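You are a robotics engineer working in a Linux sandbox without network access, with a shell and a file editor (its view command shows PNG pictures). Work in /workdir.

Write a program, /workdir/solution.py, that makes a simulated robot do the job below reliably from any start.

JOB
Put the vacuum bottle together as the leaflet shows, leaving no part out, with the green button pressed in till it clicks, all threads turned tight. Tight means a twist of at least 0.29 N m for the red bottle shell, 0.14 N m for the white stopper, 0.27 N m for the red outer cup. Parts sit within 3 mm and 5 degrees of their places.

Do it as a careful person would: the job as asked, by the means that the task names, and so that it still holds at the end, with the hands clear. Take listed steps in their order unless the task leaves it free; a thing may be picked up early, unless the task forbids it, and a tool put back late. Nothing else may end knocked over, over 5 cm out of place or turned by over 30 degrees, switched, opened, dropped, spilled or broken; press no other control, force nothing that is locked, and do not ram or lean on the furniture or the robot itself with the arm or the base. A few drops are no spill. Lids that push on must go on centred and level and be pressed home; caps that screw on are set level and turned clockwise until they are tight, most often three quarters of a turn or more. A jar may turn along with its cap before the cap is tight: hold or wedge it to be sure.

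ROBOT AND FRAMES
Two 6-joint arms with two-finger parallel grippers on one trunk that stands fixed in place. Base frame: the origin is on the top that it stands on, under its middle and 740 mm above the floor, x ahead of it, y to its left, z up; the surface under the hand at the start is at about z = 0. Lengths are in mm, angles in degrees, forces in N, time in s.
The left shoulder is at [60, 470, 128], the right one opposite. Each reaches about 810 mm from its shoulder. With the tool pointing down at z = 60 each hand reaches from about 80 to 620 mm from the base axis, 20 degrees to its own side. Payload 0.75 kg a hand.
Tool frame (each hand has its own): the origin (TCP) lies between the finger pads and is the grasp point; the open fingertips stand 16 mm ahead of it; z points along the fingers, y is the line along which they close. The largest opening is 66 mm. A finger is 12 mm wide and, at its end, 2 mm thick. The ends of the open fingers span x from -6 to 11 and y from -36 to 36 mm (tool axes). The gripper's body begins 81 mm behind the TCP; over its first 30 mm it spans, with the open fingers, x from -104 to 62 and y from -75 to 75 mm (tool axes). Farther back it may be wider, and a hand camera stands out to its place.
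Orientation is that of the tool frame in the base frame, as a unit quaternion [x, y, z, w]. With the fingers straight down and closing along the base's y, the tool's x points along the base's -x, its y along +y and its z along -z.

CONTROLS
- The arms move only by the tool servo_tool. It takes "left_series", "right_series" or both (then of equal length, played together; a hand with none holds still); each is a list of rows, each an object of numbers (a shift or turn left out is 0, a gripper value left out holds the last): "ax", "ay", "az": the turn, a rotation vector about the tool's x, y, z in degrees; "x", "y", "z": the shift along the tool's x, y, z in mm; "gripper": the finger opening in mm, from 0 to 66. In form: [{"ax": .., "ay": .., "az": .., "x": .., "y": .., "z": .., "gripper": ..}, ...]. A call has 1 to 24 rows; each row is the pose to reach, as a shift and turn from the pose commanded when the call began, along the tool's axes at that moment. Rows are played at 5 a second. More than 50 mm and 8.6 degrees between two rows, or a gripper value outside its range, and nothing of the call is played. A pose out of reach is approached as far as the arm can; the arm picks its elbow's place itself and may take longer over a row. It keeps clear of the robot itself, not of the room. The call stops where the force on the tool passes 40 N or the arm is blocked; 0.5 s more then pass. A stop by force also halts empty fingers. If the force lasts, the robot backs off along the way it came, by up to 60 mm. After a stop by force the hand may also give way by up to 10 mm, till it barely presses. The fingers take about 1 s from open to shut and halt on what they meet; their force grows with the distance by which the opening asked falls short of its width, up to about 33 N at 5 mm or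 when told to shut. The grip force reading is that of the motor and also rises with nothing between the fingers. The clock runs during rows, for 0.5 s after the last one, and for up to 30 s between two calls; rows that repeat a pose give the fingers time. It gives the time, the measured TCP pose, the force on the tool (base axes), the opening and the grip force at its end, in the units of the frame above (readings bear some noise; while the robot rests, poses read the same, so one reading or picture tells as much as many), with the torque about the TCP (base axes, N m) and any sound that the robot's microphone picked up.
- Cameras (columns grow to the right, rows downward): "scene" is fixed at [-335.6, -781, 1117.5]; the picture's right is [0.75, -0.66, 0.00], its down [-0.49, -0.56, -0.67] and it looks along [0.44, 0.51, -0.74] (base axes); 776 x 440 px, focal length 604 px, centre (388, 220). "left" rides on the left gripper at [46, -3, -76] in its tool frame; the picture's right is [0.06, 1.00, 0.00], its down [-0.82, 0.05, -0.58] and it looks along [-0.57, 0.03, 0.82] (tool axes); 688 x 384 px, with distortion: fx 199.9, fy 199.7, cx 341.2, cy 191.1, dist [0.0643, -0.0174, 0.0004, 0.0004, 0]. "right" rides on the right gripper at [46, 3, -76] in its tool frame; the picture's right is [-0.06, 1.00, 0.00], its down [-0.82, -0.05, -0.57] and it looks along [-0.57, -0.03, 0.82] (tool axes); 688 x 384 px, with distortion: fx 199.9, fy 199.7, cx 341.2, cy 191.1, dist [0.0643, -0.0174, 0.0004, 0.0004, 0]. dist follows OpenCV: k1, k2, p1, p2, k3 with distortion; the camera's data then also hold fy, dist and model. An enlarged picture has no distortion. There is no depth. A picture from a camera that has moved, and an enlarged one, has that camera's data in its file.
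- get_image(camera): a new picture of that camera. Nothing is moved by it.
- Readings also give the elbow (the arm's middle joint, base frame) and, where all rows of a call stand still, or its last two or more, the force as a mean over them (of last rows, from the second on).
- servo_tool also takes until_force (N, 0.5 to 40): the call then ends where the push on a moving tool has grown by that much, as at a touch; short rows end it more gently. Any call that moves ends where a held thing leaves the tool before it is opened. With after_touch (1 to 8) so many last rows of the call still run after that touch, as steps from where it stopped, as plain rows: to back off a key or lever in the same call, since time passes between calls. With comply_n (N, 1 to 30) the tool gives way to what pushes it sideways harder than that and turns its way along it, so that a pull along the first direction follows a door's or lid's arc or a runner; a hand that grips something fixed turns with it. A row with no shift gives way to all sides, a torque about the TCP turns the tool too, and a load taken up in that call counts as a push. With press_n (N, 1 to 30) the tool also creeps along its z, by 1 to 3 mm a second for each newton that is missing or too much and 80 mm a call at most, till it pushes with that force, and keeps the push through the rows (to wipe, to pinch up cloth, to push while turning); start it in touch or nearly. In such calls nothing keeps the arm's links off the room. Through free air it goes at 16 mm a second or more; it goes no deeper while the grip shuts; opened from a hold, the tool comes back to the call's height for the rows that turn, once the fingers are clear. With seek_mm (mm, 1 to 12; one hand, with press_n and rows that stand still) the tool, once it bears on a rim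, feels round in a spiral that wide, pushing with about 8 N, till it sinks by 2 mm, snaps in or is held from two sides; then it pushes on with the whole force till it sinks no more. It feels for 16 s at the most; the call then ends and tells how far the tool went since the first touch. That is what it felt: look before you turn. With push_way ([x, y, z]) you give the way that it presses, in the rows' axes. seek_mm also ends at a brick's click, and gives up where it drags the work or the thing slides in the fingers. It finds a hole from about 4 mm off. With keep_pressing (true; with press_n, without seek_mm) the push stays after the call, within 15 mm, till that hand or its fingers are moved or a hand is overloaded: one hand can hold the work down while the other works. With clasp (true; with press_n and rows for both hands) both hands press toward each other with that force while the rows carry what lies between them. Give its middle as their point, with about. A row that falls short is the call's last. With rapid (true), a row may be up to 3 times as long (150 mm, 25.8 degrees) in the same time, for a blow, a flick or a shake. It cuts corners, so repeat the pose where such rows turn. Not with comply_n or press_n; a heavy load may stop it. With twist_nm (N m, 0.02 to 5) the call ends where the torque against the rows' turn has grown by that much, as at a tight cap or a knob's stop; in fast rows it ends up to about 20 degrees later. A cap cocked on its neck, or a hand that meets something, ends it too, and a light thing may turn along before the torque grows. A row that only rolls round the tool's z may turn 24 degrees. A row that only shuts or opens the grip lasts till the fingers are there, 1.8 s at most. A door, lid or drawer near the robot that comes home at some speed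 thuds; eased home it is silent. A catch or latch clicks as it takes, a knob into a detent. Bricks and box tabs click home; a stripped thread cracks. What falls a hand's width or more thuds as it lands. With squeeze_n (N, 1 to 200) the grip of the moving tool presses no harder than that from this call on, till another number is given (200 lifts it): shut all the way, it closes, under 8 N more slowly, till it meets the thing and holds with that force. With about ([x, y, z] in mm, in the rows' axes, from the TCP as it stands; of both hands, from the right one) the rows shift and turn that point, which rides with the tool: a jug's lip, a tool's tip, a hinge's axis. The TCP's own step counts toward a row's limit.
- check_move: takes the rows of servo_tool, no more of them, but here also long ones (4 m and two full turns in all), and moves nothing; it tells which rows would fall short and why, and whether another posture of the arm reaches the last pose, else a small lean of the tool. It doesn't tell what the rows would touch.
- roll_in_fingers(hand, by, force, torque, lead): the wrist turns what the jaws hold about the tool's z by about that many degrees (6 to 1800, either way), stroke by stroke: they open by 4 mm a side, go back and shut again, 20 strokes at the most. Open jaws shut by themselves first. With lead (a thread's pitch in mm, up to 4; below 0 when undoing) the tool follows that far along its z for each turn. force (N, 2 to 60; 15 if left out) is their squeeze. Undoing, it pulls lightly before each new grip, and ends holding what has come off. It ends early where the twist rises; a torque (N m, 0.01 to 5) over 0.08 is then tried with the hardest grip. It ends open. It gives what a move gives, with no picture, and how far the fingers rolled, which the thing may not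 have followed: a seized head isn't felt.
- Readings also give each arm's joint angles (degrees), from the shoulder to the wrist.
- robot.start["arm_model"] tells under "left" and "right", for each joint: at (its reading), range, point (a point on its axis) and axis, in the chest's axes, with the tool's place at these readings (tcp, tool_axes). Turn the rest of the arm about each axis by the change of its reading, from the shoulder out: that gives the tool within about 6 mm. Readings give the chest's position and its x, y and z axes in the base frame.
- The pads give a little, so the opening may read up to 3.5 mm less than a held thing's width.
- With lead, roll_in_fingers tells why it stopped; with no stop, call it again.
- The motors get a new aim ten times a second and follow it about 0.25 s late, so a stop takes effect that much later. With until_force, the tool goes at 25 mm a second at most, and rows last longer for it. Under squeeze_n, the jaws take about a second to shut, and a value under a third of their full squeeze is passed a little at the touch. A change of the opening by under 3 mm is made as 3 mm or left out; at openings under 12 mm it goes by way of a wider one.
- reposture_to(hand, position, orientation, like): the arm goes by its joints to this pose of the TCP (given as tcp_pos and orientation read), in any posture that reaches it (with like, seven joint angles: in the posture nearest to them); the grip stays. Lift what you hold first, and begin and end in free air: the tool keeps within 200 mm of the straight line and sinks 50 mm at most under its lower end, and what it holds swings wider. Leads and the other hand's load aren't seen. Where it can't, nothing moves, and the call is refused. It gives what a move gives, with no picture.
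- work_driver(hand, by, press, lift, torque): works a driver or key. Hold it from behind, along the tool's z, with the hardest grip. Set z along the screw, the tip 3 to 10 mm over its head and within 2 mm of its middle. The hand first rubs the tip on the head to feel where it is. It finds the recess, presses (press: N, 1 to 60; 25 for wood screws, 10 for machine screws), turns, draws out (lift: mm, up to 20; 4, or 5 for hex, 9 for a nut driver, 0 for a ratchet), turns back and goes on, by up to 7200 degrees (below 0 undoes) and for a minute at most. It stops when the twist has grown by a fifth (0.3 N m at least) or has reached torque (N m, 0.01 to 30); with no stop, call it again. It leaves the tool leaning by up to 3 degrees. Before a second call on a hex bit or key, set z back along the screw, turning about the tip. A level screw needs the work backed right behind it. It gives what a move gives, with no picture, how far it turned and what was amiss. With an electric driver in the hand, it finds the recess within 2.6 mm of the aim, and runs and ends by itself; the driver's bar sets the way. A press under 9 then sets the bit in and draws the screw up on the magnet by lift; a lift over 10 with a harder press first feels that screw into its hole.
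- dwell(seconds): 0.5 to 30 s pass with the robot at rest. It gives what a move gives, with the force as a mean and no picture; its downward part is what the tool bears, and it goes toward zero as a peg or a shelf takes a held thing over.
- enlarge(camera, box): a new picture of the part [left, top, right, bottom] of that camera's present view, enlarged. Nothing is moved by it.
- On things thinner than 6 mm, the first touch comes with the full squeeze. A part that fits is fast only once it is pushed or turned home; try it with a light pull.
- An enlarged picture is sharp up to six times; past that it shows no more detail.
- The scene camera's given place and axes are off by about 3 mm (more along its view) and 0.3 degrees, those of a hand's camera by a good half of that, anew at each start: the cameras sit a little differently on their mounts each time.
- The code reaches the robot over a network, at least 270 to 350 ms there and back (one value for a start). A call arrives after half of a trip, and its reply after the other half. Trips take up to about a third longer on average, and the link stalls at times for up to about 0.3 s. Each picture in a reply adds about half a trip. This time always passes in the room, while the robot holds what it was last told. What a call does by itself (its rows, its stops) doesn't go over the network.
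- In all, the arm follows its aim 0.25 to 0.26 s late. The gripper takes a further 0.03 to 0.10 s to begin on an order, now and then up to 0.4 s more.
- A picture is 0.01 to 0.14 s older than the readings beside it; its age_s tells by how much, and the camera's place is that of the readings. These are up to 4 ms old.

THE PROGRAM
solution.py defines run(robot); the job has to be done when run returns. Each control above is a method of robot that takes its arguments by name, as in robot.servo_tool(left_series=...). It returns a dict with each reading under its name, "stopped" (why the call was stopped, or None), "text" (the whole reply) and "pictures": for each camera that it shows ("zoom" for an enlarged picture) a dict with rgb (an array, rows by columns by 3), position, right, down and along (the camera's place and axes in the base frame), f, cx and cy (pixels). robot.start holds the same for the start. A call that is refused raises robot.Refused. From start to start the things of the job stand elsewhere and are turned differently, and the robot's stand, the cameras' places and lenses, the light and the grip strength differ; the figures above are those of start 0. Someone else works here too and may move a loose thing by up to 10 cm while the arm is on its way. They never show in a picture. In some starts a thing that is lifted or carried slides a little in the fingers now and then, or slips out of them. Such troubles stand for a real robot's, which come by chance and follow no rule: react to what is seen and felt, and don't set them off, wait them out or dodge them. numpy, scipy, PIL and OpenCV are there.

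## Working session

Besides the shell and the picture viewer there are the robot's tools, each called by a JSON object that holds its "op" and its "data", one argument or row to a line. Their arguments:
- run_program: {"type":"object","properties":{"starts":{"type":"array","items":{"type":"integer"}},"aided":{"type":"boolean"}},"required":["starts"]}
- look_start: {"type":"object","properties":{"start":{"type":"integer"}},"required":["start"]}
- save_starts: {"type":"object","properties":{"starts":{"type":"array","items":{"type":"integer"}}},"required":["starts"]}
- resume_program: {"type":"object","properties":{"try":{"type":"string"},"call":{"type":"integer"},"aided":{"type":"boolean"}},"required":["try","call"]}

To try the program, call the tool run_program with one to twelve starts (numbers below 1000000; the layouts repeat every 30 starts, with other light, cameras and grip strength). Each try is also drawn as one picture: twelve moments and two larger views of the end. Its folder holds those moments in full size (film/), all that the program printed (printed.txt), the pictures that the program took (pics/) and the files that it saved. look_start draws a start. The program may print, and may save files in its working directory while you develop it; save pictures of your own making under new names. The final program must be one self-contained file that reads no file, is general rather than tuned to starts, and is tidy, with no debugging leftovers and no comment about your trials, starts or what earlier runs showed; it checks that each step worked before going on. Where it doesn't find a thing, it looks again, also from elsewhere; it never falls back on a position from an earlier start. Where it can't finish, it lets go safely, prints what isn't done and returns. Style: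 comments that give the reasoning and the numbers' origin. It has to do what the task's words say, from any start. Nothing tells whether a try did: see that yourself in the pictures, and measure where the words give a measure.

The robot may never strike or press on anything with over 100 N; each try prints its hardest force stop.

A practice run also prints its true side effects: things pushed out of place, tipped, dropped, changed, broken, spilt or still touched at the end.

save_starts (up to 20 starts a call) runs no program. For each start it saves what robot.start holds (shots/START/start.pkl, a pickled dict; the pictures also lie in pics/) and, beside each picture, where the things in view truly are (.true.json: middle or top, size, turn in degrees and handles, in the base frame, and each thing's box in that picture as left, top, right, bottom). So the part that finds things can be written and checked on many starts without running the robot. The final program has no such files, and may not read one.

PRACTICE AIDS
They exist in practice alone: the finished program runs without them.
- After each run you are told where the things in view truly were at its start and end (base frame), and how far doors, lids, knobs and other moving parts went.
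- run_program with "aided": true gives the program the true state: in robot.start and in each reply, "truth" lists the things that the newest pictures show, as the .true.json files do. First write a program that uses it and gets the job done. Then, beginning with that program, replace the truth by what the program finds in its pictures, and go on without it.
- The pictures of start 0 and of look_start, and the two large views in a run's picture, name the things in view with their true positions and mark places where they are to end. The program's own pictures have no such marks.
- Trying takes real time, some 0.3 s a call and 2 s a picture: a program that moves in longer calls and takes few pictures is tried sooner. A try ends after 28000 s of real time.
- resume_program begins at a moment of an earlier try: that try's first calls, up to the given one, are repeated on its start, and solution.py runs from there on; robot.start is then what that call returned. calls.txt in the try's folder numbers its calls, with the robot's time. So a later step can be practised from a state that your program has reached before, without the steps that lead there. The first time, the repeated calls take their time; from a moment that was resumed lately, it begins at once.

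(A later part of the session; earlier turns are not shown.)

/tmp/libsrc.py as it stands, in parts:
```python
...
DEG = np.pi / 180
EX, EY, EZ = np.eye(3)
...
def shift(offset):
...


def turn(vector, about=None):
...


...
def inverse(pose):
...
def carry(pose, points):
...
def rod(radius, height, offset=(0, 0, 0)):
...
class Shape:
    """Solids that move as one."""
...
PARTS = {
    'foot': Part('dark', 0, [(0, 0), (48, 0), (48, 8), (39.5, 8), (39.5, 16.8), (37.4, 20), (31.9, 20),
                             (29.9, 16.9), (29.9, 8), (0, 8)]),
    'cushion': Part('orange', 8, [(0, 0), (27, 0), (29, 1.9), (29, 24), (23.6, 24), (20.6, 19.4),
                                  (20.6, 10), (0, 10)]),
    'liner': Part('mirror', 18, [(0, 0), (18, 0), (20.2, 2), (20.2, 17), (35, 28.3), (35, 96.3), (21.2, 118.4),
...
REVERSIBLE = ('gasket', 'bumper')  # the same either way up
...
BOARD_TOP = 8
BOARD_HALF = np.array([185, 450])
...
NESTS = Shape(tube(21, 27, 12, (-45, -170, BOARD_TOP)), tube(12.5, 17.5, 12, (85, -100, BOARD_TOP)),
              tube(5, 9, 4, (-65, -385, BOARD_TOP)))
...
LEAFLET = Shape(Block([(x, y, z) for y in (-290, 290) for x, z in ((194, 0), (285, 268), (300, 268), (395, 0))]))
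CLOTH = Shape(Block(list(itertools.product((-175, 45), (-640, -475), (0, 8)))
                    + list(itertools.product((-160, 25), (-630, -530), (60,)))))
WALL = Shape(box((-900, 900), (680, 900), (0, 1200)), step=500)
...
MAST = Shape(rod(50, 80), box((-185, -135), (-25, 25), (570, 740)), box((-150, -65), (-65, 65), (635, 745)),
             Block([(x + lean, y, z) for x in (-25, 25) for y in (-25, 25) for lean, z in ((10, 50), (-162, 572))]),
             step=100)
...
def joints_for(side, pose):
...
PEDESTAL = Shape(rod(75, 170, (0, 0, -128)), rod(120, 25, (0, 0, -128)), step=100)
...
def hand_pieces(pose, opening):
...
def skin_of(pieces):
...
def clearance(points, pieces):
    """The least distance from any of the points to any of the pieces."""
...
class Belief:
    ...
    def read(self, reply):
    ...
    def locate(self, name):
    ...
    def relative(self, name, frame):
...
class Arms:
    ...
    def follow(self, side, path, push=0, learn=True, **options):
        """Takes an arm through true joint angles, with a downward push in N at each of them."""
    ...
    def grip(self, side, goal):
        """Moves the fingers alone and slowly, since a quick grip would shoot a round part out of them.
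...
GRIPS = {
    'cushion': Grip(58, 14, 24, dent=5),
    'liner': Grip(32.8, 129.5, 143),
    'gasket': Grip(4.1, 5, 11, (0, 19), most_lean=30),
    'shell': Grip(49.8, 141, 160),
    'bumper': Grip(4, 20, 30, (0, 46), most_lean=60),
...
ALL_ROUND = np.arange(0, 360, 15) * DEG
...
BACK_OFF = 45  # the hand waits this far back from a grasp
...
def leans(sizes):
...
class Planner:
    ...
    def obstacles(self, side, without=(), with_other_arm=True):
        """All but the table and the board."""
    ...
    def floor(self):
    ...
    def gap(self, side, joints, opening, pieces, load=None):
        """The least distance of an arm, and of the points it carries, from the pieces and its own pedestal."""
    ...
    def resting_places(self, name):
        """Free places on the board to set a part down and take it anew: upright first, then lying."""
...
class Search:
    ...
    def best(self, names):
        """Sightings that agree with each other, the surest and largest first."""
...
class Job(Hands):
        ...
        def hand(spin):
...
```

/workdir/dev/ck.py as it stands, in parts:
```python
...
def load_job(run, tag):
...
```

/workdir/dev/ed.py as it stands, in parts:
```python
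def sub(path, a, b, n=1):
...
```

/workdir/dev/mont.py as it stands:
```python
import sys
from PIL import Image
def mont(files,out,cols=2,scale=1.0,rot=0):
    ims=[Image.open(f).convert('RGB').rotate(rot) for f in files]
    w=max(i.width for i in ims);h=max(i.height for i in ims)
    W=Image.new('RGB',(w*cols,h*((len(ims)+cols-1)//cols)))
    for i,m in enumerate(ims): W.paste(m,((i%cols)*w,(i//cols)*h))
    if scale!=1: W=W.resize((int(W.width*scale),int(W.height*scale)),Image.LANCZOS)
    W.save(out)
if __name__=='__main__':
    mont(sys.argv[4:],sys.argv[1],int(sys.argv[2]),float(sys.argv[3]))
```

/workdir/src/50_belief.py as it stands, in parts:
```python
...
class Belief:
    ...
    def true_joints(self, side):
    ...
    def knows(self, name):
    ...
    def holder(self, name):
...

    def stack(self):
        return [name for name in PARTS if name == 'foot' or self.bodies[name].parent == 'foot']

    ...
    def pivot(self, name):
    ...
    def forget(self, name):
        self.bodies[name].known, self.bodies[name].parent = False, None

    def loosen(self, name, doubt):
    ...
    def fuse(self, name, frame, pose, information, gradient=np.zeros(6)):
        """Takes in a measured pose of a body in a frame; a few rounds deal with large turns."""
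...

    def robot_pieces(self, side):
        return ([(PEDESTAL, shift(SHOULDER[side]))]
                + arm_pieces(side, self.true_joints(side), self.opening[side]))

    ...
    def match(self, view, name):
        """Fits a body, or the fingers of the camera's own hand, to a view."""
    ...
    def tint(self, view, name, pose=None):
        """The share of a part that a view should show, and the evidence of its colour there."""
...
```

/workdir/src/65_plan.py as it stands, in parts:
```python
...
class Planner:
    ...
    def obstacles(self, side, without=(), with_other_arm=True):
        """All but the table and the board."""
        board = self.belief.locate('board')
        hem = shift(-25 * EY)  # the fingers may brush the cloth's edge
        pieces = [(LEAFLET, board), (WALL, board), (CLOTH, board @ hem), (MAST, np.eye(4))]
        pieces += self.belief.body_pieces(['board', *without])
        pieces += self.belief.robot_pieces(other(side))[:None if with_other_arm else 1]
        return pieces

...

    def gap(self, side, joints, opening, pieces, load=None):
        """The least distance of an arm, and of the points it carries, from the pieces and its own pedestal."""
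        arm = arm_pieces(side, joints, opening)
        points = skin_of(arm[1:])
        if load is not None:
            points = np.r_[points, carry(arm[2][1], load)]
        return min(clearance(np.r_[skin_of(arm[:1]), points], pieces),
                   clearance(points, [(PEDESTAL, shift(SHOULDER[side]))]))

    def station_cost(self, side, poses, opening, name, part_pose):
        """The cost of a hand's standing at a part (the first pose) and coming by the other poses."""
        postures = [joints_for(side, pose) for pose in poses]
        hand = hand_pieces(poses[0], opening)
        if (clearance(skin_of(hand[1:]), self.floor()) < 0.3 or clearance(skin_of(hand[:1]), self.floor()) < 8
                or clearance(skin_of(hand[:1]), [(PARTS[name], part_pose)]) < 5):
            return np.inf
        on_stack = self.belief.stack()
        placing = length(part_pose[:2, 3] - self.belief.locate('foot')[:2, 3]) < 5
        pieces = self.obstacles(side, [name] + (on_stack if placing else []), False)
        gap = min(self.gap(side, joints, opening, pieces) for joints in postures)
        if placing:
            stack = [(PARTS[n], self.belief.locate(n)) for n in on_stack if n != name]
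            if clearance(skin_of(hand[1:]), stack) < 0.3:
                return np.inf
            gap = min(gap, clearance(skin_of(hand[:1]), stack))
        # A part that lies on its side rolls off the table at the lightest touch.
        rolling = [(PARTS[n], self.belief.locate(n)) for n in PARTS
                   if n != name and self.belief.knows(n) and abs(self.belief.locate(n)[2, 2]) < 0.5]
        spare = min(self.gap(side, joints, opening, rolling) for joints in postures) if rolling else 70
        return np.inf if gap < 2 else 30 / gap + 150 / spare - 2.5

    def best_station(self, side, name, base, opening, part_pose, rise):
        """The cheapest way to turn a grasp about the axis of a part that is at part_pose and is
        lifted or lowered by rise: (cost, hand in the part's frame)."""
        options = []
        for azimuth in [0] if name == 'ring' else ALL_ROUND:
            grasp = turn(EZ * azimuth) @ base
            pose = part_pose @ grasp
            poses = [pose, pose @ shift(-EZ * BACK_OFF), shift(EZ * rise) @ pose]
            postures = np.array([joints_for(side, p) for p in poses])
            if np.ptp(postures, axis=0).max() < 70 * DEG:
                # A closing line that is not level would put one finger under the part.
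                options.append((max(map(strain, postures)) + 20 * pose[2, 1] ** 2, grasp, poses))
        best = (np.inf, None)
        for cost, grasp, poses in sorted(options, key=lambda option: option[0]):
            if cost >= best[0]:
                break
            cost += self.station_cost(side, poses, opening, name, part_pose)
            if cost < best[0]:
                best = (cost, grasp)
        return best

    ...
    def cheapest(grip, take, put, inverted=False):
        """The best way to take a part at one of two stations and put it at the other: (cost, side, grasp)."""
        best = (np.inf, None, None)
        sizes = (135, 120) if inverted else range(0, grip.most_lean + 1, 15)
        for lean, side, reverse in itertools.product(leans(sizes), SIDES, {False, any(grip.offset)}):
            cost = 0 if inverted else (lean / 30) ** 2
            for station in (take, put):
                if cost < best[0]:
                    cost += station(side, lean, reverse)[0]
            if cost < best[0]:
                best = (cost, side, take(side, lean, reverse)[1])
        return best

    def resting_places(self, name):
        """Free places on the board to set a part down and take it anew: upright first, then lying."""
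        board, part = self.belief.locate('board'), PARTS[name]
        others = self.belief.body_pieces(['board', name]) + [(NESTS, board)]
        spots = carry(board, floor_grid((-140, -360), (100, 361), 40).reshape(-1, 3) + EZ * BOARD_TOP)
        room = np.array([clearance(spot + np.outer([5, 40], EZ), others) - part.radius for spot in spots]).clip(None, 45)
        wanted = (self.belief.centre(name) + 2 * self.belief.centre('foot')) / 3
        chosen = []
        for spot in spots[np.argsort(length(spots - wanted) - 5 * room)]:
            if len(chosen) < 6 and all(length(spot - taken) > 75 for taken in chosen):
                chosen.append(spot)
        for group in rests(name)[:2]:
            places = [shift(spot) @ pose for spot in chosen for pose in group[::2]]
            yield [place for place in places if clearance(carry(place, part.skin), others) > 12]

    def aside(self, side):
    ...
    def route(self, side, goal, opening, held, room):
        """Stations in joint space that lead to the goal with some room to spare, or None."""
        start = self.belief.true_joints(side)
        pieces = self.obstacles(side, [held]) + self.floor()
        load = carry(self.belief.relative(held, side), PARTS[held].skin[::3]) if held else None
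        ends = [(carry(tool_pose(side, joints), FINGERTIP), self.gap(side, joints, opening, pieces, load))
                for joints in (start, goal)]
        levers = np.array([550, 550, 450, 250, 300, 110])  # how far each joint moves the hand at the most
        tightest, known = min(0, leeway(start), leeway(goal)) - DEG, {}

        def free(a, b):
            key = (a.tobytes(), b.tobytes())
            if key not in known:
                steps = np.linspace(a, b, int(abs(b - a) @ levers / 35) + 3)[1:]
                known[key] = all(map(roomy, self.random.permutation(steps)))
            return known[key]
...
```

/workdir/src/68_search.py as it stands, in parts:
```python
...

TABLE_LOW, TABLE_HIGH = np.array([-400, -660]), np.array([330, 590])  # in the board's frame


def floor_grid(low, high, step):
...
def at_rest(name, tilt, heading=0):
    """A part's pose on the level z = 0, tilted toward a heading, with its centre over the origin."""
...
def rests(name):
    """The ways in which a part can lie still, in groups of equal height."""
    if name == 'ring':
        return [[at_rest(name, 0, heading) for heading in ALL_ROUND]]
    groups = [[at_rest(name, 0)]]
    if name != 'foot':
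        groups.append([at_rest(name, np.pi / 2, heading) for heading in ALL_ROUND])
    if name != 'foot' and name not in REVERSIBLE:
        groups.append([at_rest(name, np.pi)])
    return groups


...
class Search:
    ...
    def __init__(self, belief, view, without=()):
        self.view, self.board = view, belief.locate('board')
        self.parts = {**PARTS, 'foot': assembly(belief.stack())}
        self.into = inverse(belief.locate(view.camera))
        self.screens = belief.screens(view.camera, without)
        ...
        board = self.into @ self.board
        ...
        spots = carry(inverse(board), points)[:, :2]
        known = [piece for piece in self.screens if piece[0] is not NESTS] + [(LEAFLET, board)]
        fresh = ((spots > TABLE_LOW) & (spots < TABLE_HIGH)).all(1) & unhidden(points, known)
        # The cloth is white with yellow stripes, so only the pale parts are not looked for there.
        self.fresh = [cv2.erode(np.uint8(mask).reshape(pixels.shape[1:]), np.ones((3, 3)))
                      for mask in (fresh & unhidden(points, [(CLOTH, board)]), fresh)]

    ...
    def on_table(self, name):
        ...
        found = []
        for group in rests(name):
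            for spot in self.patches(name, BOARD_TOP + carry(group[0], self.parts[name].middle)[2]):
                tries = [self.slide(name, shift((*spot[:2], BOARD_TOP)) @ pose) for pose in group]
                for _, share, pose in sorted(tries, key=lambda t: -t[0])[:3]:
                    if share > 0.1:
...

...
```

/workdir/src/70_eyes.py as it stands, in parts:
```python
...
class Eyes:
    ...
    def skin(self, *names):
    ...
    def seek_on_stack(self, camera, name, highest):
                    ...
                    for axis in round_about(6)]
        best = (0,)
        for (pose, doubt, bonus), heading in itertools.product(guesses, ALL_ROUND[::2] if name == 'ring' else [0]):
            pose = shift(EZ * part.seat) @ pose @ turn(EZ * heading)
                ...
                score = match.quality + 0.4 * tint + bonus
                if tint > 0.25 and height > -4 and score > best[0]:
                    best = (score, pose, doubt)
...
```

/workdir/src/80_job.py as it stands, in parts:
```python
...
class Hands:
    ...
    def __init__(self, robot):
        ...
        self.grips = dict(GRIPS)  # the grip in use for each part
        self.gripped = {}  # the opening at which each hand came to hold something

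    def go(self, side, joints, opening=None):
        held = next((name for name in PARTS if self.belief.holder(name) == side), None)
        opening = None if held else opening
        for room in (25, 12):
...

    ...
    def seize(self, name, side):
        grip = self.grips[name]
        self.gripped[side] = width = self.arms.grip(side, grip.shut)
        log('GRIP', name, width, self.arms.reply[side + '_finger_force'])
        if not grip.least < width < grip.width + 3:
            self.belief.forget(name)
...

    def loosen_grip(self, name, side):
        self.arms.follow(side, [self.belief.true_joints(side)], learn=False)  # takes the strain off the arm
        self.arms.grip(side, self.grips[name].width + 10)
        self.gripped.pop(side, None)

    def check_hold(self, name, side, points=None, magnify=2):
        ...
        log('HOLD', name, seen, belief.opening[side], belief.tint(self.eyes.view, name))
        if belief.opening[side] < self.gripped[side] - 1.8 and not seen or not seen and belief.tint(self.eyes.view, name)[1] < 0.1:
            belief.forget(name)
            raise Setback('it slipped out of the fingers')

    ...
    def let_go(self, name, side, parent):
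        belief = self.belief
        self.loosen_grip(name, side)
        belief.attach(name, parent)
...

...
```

```bash
cd /workdir && dev/S 42_1000 760 900 | head -70; ls runs/042_start1000/ | grep -v "^s[0-9]\|^v[0-9]\|^ck" ; ls runs/042_start1000/film | head -20
```

```text
[762 1330s] STEP button 3 
[763 1330s] ON STACK? button 0
[766 1330s] LOOKOUT right 30 ['button']
[768 1337s] ORIENT right True [0.78 0.79 0.76 0.76 0.77]
[769 1337s] ON STACK? button 0
[769 1337s] LOOKOUT right 0 ['button']
[772 1341s] ON STACK? button 0
[772 1341s] LOOKOUT right 60 ['button']
[775 1345s] ON STACK? button 0
[775 1345s] LOOKOUT right 25 ['button']
[777 1350s] FOUND button right camera 0.91 17.97
[778 1350s] ORIENT right False [0.36 0.41 0.36 0.41 0.41]
[778 1350s] FOUND button right camera 0.73 4.20
[778 1350s] GO AND SEE 0.07 right
[781 1355s] ORIENT right False [0.23 0.19 0.19 0.23 0.25]
[781 1355s] GONE after close-up button 0.23
[782 1355s] FOUND button right camera 0.73 17.21
[783 1355s] ORIENT right False [0.19 0.29 0.3 0.39 0.16]
[783 1355s] GONE after close-up button 0.38
[784 1355s] SETBACK button it was not found
[786 1364s] STEP button 4 
[787 1364s] ON STACK? button 0
[790 1364s] LOOKOUT right 30 ['button']
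[793 1371s] ON STACK? button 0
[793 1371s] LOOKOUT right 0 ['button']
[796 1375s] ON STACK? button 0
[796 1375s] LOOKOUT right 60 ['button']
[799 1379s] ON STACK? button 0
[799 1379s] LOOKOUT right 25 ['button']
[801 1384s] FOUND button right camera 0.88 22.25
[802 1384s] ORIENT right False [0.46 0.41 0.39 0.38 0.4 ]
[802 1384s] FOUND button right camera 0.70 5.24
[802 1384s] GO AND SEE 0.07 right
[805 1389s] ORIENT right False [0.2 0.19 0.24 0.24 0.22]
[805 1389s] GONE after close-up button 0.24
[806 1389s] FOUND button right camera 0.84 17.96
[807 1389s] ORIENT right False [0.21 0.25 0.31 0.35 0.35]
[807 1389s] GONE after close-up button 0.41
[808 1389s] SETBACK button it was not found
[810 1398s] STEP button 5 
[811 1398s] ON STACK? button 0
[814 1398s] LOOKOUT right 30 ['button']
[817 1405s] ON STACK? button 0
[817 1405s] LOOKOUT right 0 ['button']
[820 1409s] ON STACK? button 0
[820 1409s] LOOKOUT right 60 ['button']
[823 1413s] ON STACK? button 0
[823 1413s] LOOKOUT right 25 ['button']
[825 1418s] FOUND button right camera 0.92 20.84
[826 1418s] ORIENT right False [0.42 0.36 0.43 0.43 0.4 ]
[826 1418s] FOUND button right camera 0.73 5.93
[826 1418s] GO AND SEE 0.07 right
[829 1423s] ORIENT right False [0.24 0.2 0.2 0.11 0.08]
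[829 1423s] GONE after close-up button 0.23
[830 1423s] FOUND button right camera 0.87 22.40
[831 1423s] ORIENT right False [0.21 0.25 0.39 0.39 0.13]
[831 1423s] GONE after close-up button 0.26
[832 1423s] SETBACK button it was not found
[834 1432s] STEP button 6 
[835 1432s] ON STACK? button 0
[838 1432s] LOOKOUT right 30 ['button']
[841 1439s] ON STACK? button 0
[841 1439s] LOOKOUT right 0 ['button']
[844 1443s] ON STACK? button 0
[844 1443s] LOOKOUT right 60 ['button']
[847 1447s] ON STACK? button 0
[847 1447s] LOOKOUT right 25 ['button']
[849 1452s] FOUND button right camera 0.94 21.00
[850 1452s] ORIENT right False [0.43 0.43 0.32 0.33 0.45]
[850 1452s] FOUND button right camera 0.74 3.39
calls.txt
data.pkl
film
film.png
log.txt
pics
printed.txt
solution.py
00_0s.png
01_50s.png
02_90s.png
03_148s.png
04_236s.png
05_370s.png
06_514s.png
07_709s.png
08_882s.png
09_1086s.png
10_1269s.png
11_1534s.png
```

```bash
cd /workdir/runs/042_start1000 && python3 ../../dev/mont.py /tmp/a.png 2 0.8 v777.jpg v778.jpg v780.jpg v781.jpg v723.jpg v726.jpg
```

```text
(no output)
```

View /tmp/a.png

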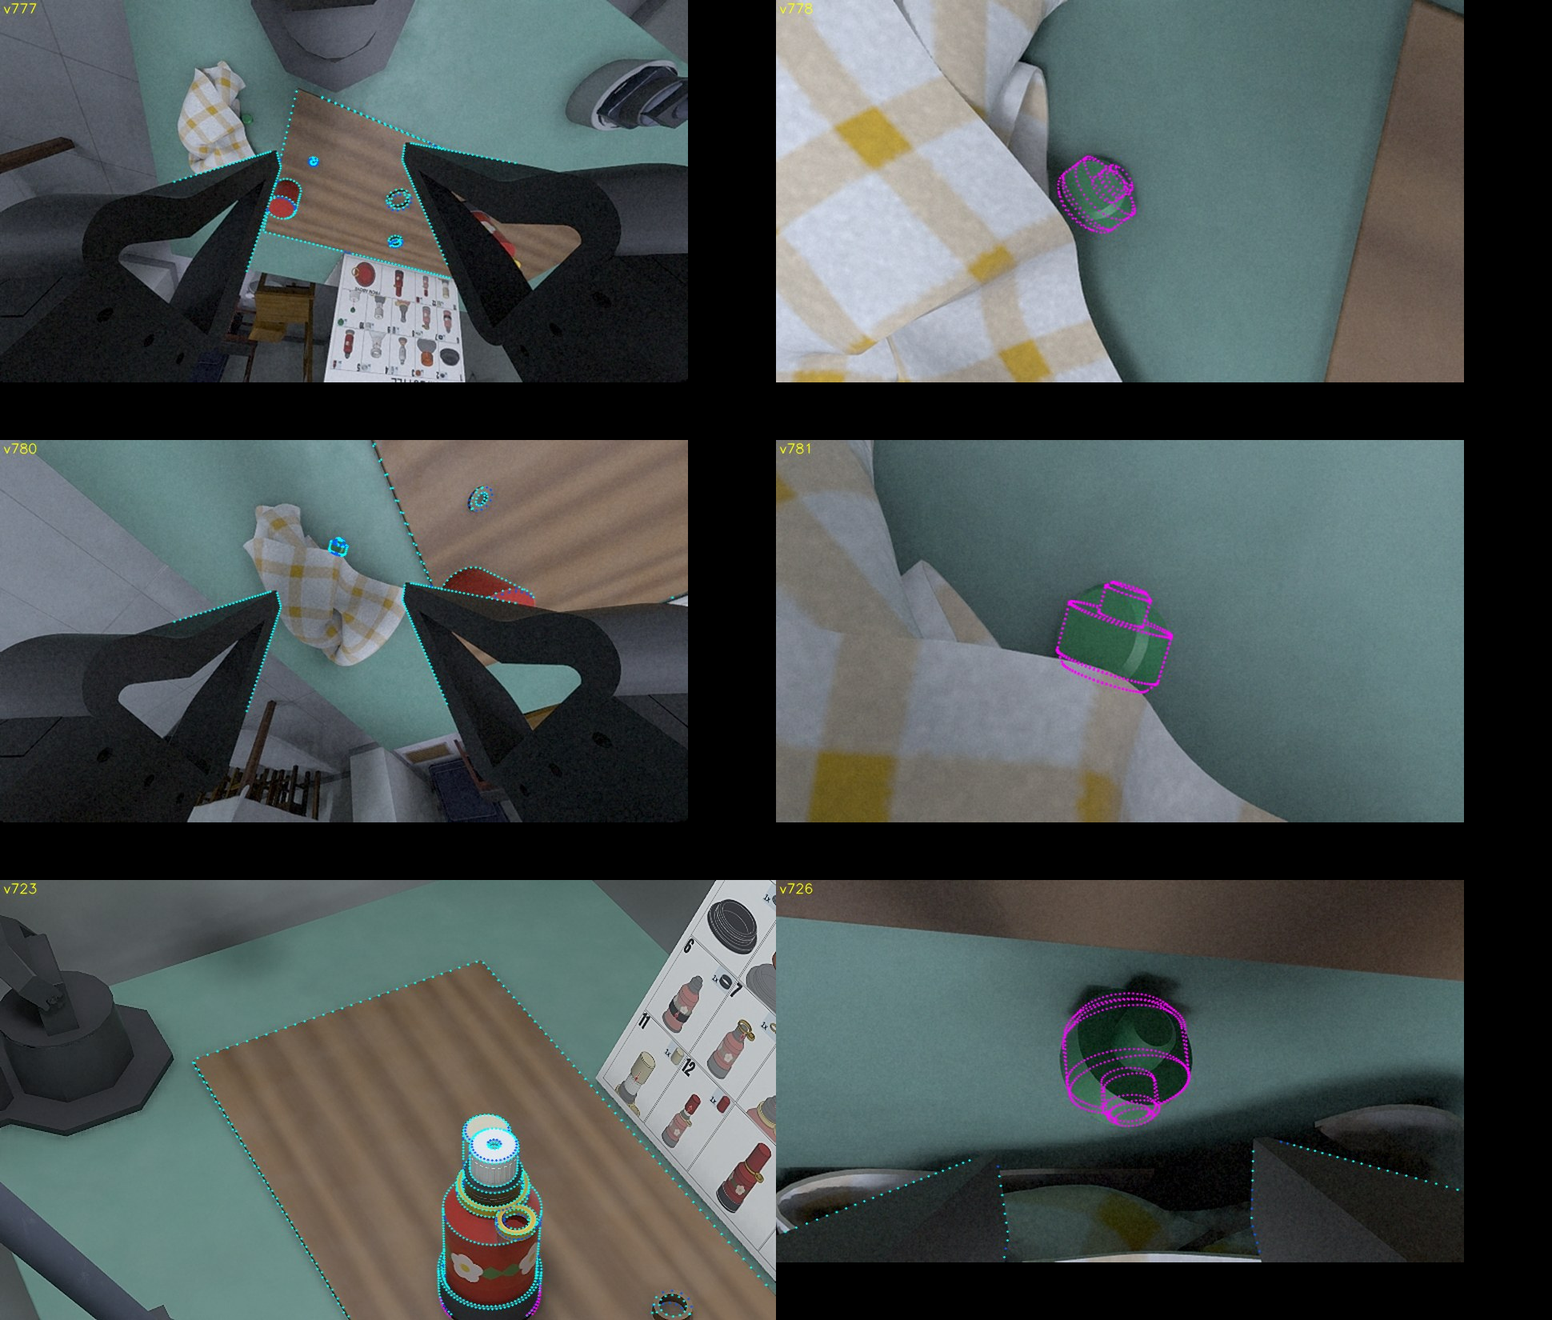

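```bash
cd /workdir && cat > dev/why.py <<'EOF'
exec(open('/workdir/dev/ck.py').read())
import collections
def why(pl, side, name, base, opening, part_pose, rise):
    out=collections.Counter();best={}
    for az in [0] if name=='ring' else ALL_ROUND:
        pose=part_pose@turn(EZ*az)@base
        poses=[pose,pose@shift(-EZ*BACK_OFF),shift(EZ*rise)@pose]
        Q=np.array([joints_for(side,p) for p in poses]);hand=hand_pieces(pose,opening)
        if min(map(leeway,Q))<0: out['reach']+=1;continue
        if np.ptp(Q,axis=0).max()>70*DEG: out['flip']+=1;continue
        f=clearance(skin_of(hand[1:]),pl.floor());p=clearance(skin_of(hand[:1]),pl.floor())
        if f<.3: out['finger-floor']+=1;best['ff']=round(max(best.get('ff',-99),f),1);continue
        if p<8: out['palm-floor']+=1;best['pf']=round(max(best.get('pf',-99),p),1);continue
        if clearance(skin_of(hand[:1]),[(PARTS[name],part_pose)])<5: out['palm-part']+=1;continue
        pieces=pl.obstacles(side,[name],False)
        g=[min(pl.gap(side,q,opening,[pc]) for q in Q) for pc in pieces];i=int(np.argmin(g))
        nm={id(LEAFLET):'leaflet',id(WALL):'wall',id(CLOTH):'cloth',id(MAST):'mast',id(PEDESTAL):'ped',**{id(P):n for n,P in PARTS.items()}}[id(pieces[i][0])]
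        if np.ptp(g)<1e-6: nm='ownped'
        if g[i]<2: out[nm]+=1;best[nm]=round(max(best.get(nm,-99),g[i]),1)
        else: out['OK']+=1
    return dict(out),best
EOF
cat > /tmp/t1.py <<'EOF'
exec(open('/workdir/dev/why.py').read())
for run,tag,n,side in (('42_1077','shell8','shell','left'),('42_1013','stopper8','stopper','left'),('42_1044','button8','button','right')):
    job=load_job(run,tag);b=job.belief;print(run);g=GRIPS[n]
    for lean in leans((30,45,60,75,90,105,120) if n=='shell' else (120,135,150,165,180)):
        print(lean,why(job.planner,side,n,g.pose(lean*DEG),g.opening,b.locate(n),40))
job=load_job('42_1022','button8');b=job.belief;base=inverse(b.relative('button','right'));print(base, GRIPS['button'].pose(135*DEG),GRIPS['button'].pose(-135*DEG))
for places in job.planner.resting_places('button'):
    for p in places[:12]: print(p[:3,2],why(job.planner,'right','button',base,24,p,40))
EOF
python3 /tmp/t1.py
```

```text
42_1077
30 ({'reach': 24}, {})
-30 ({'reach': 24}, {})
45 ({'reach': 24}, {})
-45 ({'reach': 24}, {})
60 ({'reach': 24}, {})
-60 ({'reach': 24}, {})
75 ({'reach': 20, 'strainer': 2, 'finger-floor': 2}, {'strainer': np.float64(-1.0), 'ff': np.float64(-4.0)})
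-75 ({'reach': 18, 'strainer': 4, 'finger-floor': 2}, {'strainer': np.float64(-2.0), 'ff': np.float64(-4.0)})
90 ({'reach': 17, 'leaflet': 1, 'strainer': 2, 'liner': 1, 'finger-floor': 3}, {'leaflet': np.float64(-19.6), 'strainer': np.float64(-0.0), 'liner': np.float64(-3.3), 'ff': np.float64(-3.4)})
-90 ({'leaflet': 2, 'strainer': 3, 'liner': 1, 'finger-floor': 3, 'reach': 15}, {'leaflet': np.float64(-0.1), 'strainer': np.float64(-2.0), 'liner': np.float64(-4.8), 'ff': np.float64(-3.3)})
105 ({'reach': 13, 'leaflet': 3, 'strainer': 4, 'finger-floor': 4}, {'leaflet': np.float64(-10.6), 'strainer': np.float64(-0.5), 'ff': np.float64(-3.9)})
-105 ({'strainer': 5, 'finger-floor': 4, 'reach': 13, 'leaflet': 2}, {'strainer': np.float64(-0.0), 'ff': np.float64(-3.9), 'leaflet': np.float64(-13.2)})
120 ({'reach': 11, 'finger-floor': 5, 'palm-part': 7, 'palm-floor': 1}, {'ff': np.float64(-3.8), 'pf': np.float64(4.6)})
-120 ({'palm-part': 8, 'palm-floor': 1, 'finger-floor': 4, 'reach': 11}, {'pf': np.float64(5.9), 'ff': np.float64(-3.9)})
42_1013
120 ({'reach': 24}, {})
-120 ({'palm-floor': 17, 'reach': 7}, {'pf': np.float64(-23.1)})
135 ({'ownped': 12, 'reach': 12}, {'ownped': np.float64(-6.5)})
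-135 ({'palm-floor': 18, 'reach': 6}, {'pf': np.float64(5.0)})
150 ({'ownped': 13, 'wall': 1, 'reach': 10}, {'ownped': np.float64(-5.5), 'wall': np.float64(-50.2)})
-150 ({'ownped': 16, 'OK': 3, 'reach': 5}, {'ownped': np.float64(-0.5)})
165 ({'wall': 13, 'ownped': 8, 'reach': 3}, {'wall': np.float64(-13.1), 'ownped': np.float64(-6.5)})
-165 ({'ownped': 11, 'OK': 3, 'wall': 9, 'reach': 1}, {'ownped': np.float64(-0.5), 'wall': np.float64(-22.9)})
180 ({'wall': 22, 'reach': 1, 'ownped': 1}, {'wall': np.float64(-39.5), 'ownped': np.float64(-46.0)})
-180 ({'wall': 22, 'reach': 1, 'ownped': 1}, {'wall': np.float64(-39.5), 'ownped': np.float64(-46.0)})
42_1044
120 ({'reach': 14, 'palm-floor': 6, 'finger-floor': 4}, {'pf': np.float64(2.2), 'ff': np.float64(0.3)})
-120 ({'palm-floor': 20, 'reach': 4}, {'pf': np.float64(-23.0)})
135 ({'reach': 8, 'cloth': 16}, {'cloth': np.float64(-8.4)})
-135 ({'palm-floor': 20, 'reach': 4}, {'pf': np.float64(4.9)})
150 ({'reach': 6, 'cloth': 18}, {'cloth': np.float64(-7.9)})
-150 ({'cloth': 21, 'reach': 2, 'ownped': 1}, {'cloth': np.float64(-8.4), 'ownped': np.float64(-19.5)})
165 ({'cloth': 22, 'reach': 2}, {'cloth': np.float64(-6.9)})
-165 ({'cloth': 22, 'ownped': 2}, {'cloth': np.float64(-7.9), 'ownped': np.float64(-16.0)})
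180 ({'cloth': 22, 'reach': 2}, {'cloth': np.float64(-7.4)})
-180 ({'cloth': 22, 'reach': 2}, {'cloth': np.float64(-7.4)})
[[ 0.19 -0.97 -0.16  1.07]
 [ 0.72  0.25 -0.64  4.45]
 [ 0.66  0.01  0.75 -4.66]
 [ 0.    0.    0.    1.  ]] [[ 0.71  0.   -0.71  6.01]
 [ 0.    1.    0.    0.  ]
 [ 0.71  0.    0.71 -4.05]
 [ 0.    0.    0.    1.  ]] [[ 0.71  0.    0.71 -9.55]
 [ 0.    1.    0.    0.  ]
 [-0.71  0.    0.71 -0.51]
 [ 0.    0.    0.    1.  ]]
[0. 0. 1.] ({'reach': 24}, {})
[0. 0. 1.] ({'reach': 24}, {})
[0. 0. 1.] ({'reach': 24}, {})
[0. 0. 1.] ({'reach': 24}, {})
[0. 0. 1.] ({'reach': 24}, {})
[0. 0. 1.] ({'reach': 24}, {})
[1. 0. 0.] ({'finger-floor': 14, 'palm-floor': 1, 'reach': 9}, {'ff': np.float64(-1.3), 'pf': np.float64(1.5)})
[0.87 0.5  0.  ] ({'finger-floor': 13, 'palm-floor': 1, 'reach': 10}, {'ff': np.float64(-1.3), 'pf': np.float64(1.5)})
[0.5  0.87 0.  ] ({'finger-floor': 16, 'reach': 8}, {'ff': np.float64(-1.3)})
[0. 1. 0.] ({'reach': 11, 'finger-floor': 12, 'palm-floor': 1}, {'ff': np.float64(-1.3), 'pf': np.float64(-2.7)})
[-0.5   0.87  0.  ] ({'finger-floor': 14, 'palm-floor': 1, 'reach': 9}, {'ff': np.float64(-1.3), 'pf': np.float64(-2.8)})
[-0.87  0.5   0.  ] ({'finger-floor': 12, 'palm-floor': 1, 'reach': 11}, {'ff': np.float64(-1.3), 'pf': np.float64(-2.8)})
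[-1.  0.  0.] ({'finger-floor': 9, 'palm-floor': 1, 'reach': 14}, {'ff': np.float64(-1.3), 'pf': np.float64(-2.8)})
[-0.87 -0.5   0.  ] ({'reach': 18, 'finger-floor': 5, 'palm-floor': 1}, {'ff': np.float64(-1.3), 'pf': np.float64(-2.8)})
[-0.5  -0.87  0.  ] ({'reach': 24}, {})
[-0. -1.  0.] ({'reach': 17, 'palm-floor': 1, 'finger-floor': 6}, {'pf': np.float64(-2.9), 'ff': np.float64(-1.5)})
[ 0.5  -0.87  0.  ] ({'reach': 13, 'finger-floor': 10, 'palm-floor': 1}, {'ff': np.float64(-1.3), 'pf': np.float64(-2.2)})
[ 0.87 -0.5   0.  ] ({'reach': 10, 'finger-floor': 13, 'palm-floor': 1}, {'ff': np.float64(-1.3), 'pf': np.float64(1.5)})
```

```bash
cd /workdir && cat dev/ed.py dev/build.py && cat > /tmp/e.py <<'EOF'
import sys; sys.path.insert(0,'/workdir/dev')
from ed import sub
# ---- belief
sub('src/50_belief.py','''    def stack(self):''','''    def held(self, side):
        return next((name for name in PARTS if self.holder(name) == side), None)

    def stack(self):''')
sub('src/50_belief.py','''        self.bodies[name].known, self.bodies[name].parent = False, None
''','''        """Its last place is kept as a hint."""
        body = self.bodies[name]
        body.pose, body.parent, body.known = self.locate(name), None, False
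''')
sub('src/50_belief.py','''    def robot_pieces(self, side):''','''    def keep_above_floor(self, name):
        """One camera tells distance badly, but no part can be sunk into the board or the table."""
        for _ in range(3):
            pose = self.relative(name, 'board')
            points = carry(pose, PARTS[name].skin)
            inside = (BOARD_HALF - abs(points[:, :2])).min(1)
            depths = BOARD_TOP * (inside > BOARD_TOP - points[:, 2]) - points[:, 2]
            if depths.max() > 0.7:
                row = np.r_[EZ, np.cross(points[depths.argmax()] - carry(pose, self.pivot(name)), EZ)]
                self.fuse(name, 'board', shift(EZ * depths.max()) @ pose, np.outer(row, row) / 0.5 ** 2)

    def robot_pieces(self, side):''')
# ---- search
sub('src/68_search.py','''    groups = [[at_rest(name, 0)]]
    if name != 'foot':
        groups.append([at_rest(name, np.pi / 2, heading) for heading in ALL_ROUND])
    if name != 'foot' and name not in REVERSIBLE:
        groups.append([at_rest(name, np.pi)])
    return groups
''','''    # The strainer lies on its flange and its lower end; the button may also lean on its stem and its rim.
    lying = {'foot': (), 'strainer': (83,), 'button': (42, 90)}.get(name, (90,))
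    groups = [[at_rest(name, 0)]] + [[at_rest(name, tilt * DEG, heading) for heading in ALL_ROUND] for tilt in lying]
    return groups if name in ('foot', *REVERSIBLE) else groups + [[at_rest(name, np.pi)]]
''')
sub('src/68_search.py','''        known = [piece for piece in self.screens if piece[0] is not NESTS] + [(LEAFLET, board)]
''','''        known = [piece for piece in self.screens if piece[0] is not NESTS] + [(LEAFLET, board)]
        if len(belief.stack()) > 2 and belief.knows('foot'):  # what shows on the bottle's top is not on the table
            known.append((CROWN, self.into @ belief.locate('foot')))
''')
sub('src/68_search.py','''# in the board's frame
''','''# in the board's frame
CROWN = Shape(rod(32, 90, (0, 0, 145)))  # in the foot's frame
''')
# ---- planner
sub('src/65_plan.py','''        """All but the table and the board."""
        board = self.belief.locate('board')
        hem = shift(-25 * EY)  # the fingers may brush the cloth's edge
        pieces = [(LEAFLET, board), (WALL, board), (CLOTH, board @ hem), (MAST, np.eye(4))]
''','''        """All but the table, the board and the cloth."""
        board = self.belief.locate('board')
        pieces = [(LEAFLET, board), (WALL, board), (MAST, np.eye(4))]
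''')
sub('src/65_plan.py','''    def gap(self, side''','''    def cloth(self, flattened=0):
        """It fills only a part of its outline, and the fingers may brush its hem."""
        return [(CLOTH, self.belief.locate('board') @ shift((0, -25, -flattened)))]

    def gap(self, side''')
sub('src/65_plan.py','''        return np.inf if gap < 2 else 30 / gap + 150 / spare - 2.5
''','''        cloth = self.gap(side, postures[0], opening, self.cloth())
        return np.inf if gap < 2 else 30 / min(gap, max(cloth, 6)) + max(0, 6 - cloth) / 5 + 150 / spare - 2.5
''')
sub('src/65_plan.py','''            cost += self.station_cost(side, poses, opening, name, part_pose)
            if cost < best[0]:
                best = (cost, grasp)
''','''            # Fingertips that would touch the floor keep up to 3 mm higher.
            sunk = np.clip(0.8 - clearance(skin_of(hand_pieces(poses[0], opening)[1:]), self.floor()), 0, 3)
            poses = [shift(EZ * sunk) @ pose for pose in poses]
            cost += 3 * sunk + self.station_cost(side, poses, opening, name, part_pose)
            if cost < best[0]:
                best = (cost, inverse(part_pose) @ poses[0])
''')
sub('src/65_plan.py','''        for cost, grasp, poses in sorted(''','''        for cost, poses in sorted(''')
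sub('src/65_plan.py','''            grasp = turn(EZ * azimuth) @ base
            pose = part_pose @ grasp
''','''            pose = part_pose @ turn(EZ * azimuth) @ base
''')
sub('src/65_plan.py','''pose[2, 1] ** 2, grasp, poses))''','''pose[2, 1] ** 2, poses))''')
sub('src/65_plan.py','''        sizes = (135, 120) if inverted else''','''        sizes = (135, 120, 150, 165, 180) if inverted else''')
sub('src/65_plan.py','''take it anew: upright first, then lying."""''','''take it anew, for each way in which it can rest."""''')
sub('src/65_plan.py','''        for group in rests(name)[:2]:
            places = [shift(spot) @ pose for spot in chosen for pose in group[::2]]
            yield [place for place in places if clearance(carry(place, part.skin), others) > 12]
''','''        for group in rests(name):
            places = [shift(spot) @ pose for spot in chosen for pose in group[::2]]
            yield [place for place in places if clearance(carry(place, part.skin), others) > 12]
''')
sub('src/65_plan.py','''        load = carry(self.belief.relative(held, side), PARTS[held].skin[::3]) if held else None
''','''        load = carry(self.belief.relative(held, side), PARTS[held].skin[::3]) if held else None
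        pieces += next((cloth for cloth in map(self.cloth, range(0, 60, 10))
                        if all(self.gap(side, joints, opening, cloth, load) > 3 for joints in (start, goal))), [])
''')
# ---- eyes
sub('src/70_eyes.py','''        best = (0,)
        for (pose''','''        best, stack = (0,), [(PARTS[n], belief.relative(n, view.camera)) for n in belief.stack()]
        for (pose''')
sub('src/70_eyes.py','''                if tint > 0.25 and height > -4 and score > best[0]:''','''                # A fit that cuts into the stack has taken a piece of that for the part.
                apart = clearance(carry(match.pose, part.skin), stack) > -OVERLAP
                if tint > 0.25 and height > -4 and apart and score > best[0]:''')
# ---- job
sub('src/80_job.py','''# the opening at which each hand came to hold something''','''# what each hand has closed on, and at which opening''')
sub('src/80_job.py','''        held = next((name for name in PARTS if self.belief.holder(name) == side), None)
''','''        held = self.belief.held(side)
''')
sub('src/80_job.py','''        self.gripped[side] = width = self.arms.grip(side, grip.shut)
''','''        width = self.arms.grip(side, grip.shut)
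        self.gripped[side] = name, width
''')
sub('src/80_job.py','''    def loosen_grip(self, name, side):
        self.arms.follow(side, [self.belief.true_joints(side)], learn=False)  # takes the strain off the arm
        self.arms.grip(side, self.grips[name].width + 10)
        self.gripped.pop(side, None)
''','''    def loosen_grip(self, side):
        self.arms.follow(side, [self.belief.true_joints(side)], learn=False)  # takes the strain off the arm
        self.arms.grip(side, self.grips[self.gripped.pop(side)[0]].width + 10)
''')
sub('src/80_job.py','''        if belief.opening[side] < self.gripped[side] - 1.8 and not seen or not seen and belief.tint(self.eyes.view, name)[1] < 0.1:
''','''        closed = belief.opening[side] < self.gripped[side][1] - 1.8
        if not seen and (closed or belief.tint(self.eyes.view, name)[1] < 0.1):
''')
s=open('src/80_job.py').read().replace('self.loosen_grip(name, side)','self.loosen_grip(side)');open('src/80_job.py','w').write(s)
EOF
python3 /tmp/e.py
```

```text
def sub(path, a, b, n=1):
    path = '/workdir/' + path
    s = open(path).read(); assert s.count(a) >= 1, (path, a)
    assert n == 0 or s.count(a) == 1, ('ambiguous', path, a)
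    open(path, 'w').write(s.replace(a, b))
"""build.py [final | extra files...]: joins src/*.py (and the dev hooks) into solution.py"""
import sys, glob
parts = [open(f).read().strip('\n') for f in sorted(glob.glob('/workdir/src/*.py'))]
if sys.argv[1:] != ['final']:
    parts += [open(f).read() for f in sys.argv[1:] if 'late' not in f] + [open('/workdir/dev/hooks.py').read()] + [open(f).read() for f in sys.argv[1:] if 'late' in f]
if sys.argv[1:] == ['final']:
    parts = ['\n'.join(l for l in p.split('\n') if not l.lstrip().startswith('log(')) for p in parts]
text = '\n\n\n'.join(parts) + '\n'
compile(text, 'solution.py', 'exec')
open('/workdir/solution.py', 'w').write(text)
print(text.count('\n'), 'lines')
```

```bash
cd /workdir && grep -H "ON STACK?" runs/03[0-6]*/log.txt runs/042*/log.txt | grep -v " 0$" | sed 's/runs.//; s/.log.txt//' | column -c 200; grep -c "ON STACK?" runs/042*/log.txt | tr '\n' ' '; cat dev/sk1.py; dev/S 42_78 | grep -A22 "SETBACK-DROP strainer"; dev/S 42_1045 | grep -A22 "SETBACK-DROP strainer"
```

```text
runs/042_start1000/log.txt:33 runs/042_start1013/log.txt:4 runs/042_start1020/log.txt:2 runs/042_start1022/log.txt:10 runs/042_start1044/log.txt:6 runs/042_start1045/log.txt:7 runs/042_start1058/log.txt:4 runs/042_start1069/log.txt:6 runs/042_start1076/log.txt:1 runs/042_start1077/log.txt:2 runs/042_start1079/log.txt:2 runs/042_start78/log.txt:4 exec(open('/workdir/dev/lib.py').read())
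class FE(Eyes):
    def __init__(s,b,v): s.belief,s.v=b,v
    def close_up(s,*a): return s.v
    def update(s,v): return []
for n in (162,165,166,310):
    b,v=snapshot('30_84',n);t=time.time()
    FE(b,v).seek_on_stack(v.camera,'gasket',21.6)
    print(n,v.camera,b.knows('gasket') and (b.relative('gasket','foot')[:3,3],true_error(b,'gasket')),time.time()-t)
[513 900s] SETBACK-DROP strainer -33.48 [481.19 8.51 79.02]
[514 904s] SETBACK strainer drop
[515 904s] HOLD strainer False 23.00 [ 0.95 -0.02]
[520 918s] STEP strainer 2 
[521 918s] ON STACK? strainer 0.88
[524 918s] ON SEAT? strainer 8.57 0.51 8.03
[524 918s] PLAN strainer 3.78 right
[536 943s] GRIP strainer 31.60 28.70
[538 946s] HOLD strainer False 31.60 [1. 0.83]
[538 946s] HOVER strainer 0.73 0.00
[540 948s] ORIENT right False [0.66 0.66 0.66 0.66 0.3 ]
[540 948s] HOLD strainer False 31.60 [1. 0.77]
[540 948s] PECK strainer 34 [0. 0. 0.]
[547 957s] ORIENT right False [0.45 0.4 0.19 0.14 0.15]
[547 957s] HOLD strainer False 31.60 [1. 0.79]
[551 962s] ORIENT right False [0.48 0.25 0.26 0.19 0.2 ]
[551 962s] HOLD strainer False 31.60 [1. 0.81]
[560 978s] DOWN? strainer [ 2.15 -7.58 2.45]
[564 984s] ORIENT right False [0.66 0.66 0.66 0.66 0.66]
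[567 994s] GO AND SEE 0.07 left
[570 999s] ON SEAT? strainer 0.30 -9.05 4.74
[570 999s] SEATED? strainer [ 0.3 -9.05 4.74]
[570 999s] STEP stopper 1 
[461 783s] SETBACK-DROP strainer 18.98 [407.98 -93.04 95.86]
[462 787s] SETBACK strainer drop
[463 787s] HOLD strainer False 22.70 [0.91 0.37]
[468 799s] STEP strainer 2 
[469 799s] ON STACK? strainer 0.97
[472 799s] ON SEAT? strainer 8.65 -2.32 10.48
[472 799s] PLAN strainer 4.19 right
[475 810s] ORIENT right False [0.73 0.73 0.73 0.73 0.73]
[478 814s] ORIENT right False [0.58 0.59 0.59 0.59 0.59]
[481 819s] ORIENT right False [0.59 0.59 0.59 0.59 0.59]
[487 829s] GRIP strainer 32.10 24.40
[489 832s] HOLD strainer False 31.90 [1. 0.79]
[489 832s] HOVER strainer 0.08 0.00
[491 835s] ORIENT right False [0.65 0.65 0.65 0.65 0.65]
[491 835s] HOLD strainer False 31.50 [1. 0.79]
[491 835s] PECK strainer 34 [0. 0. 0.]
[495 840s] ORIENT right False [0.42 0.24 0.29 0.19 0.2 ]
[495 840s] HOLD strainer False 31.50 [1. 0.8]
[502 852s] DOWN? strainer [ 1.52 -4.12 4.23]
[506 858s] ORIENT right False [0.49 0.49 0.49 0.49 0.49]
[509 866s] GO AND SEE 0.07 right
[512 872s] ON SEAT? strainer 2.15 -8.70 6.07
[512 872s] PRESS strainer 0.63 ('right',) (-15,)bash: column: command not found
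```

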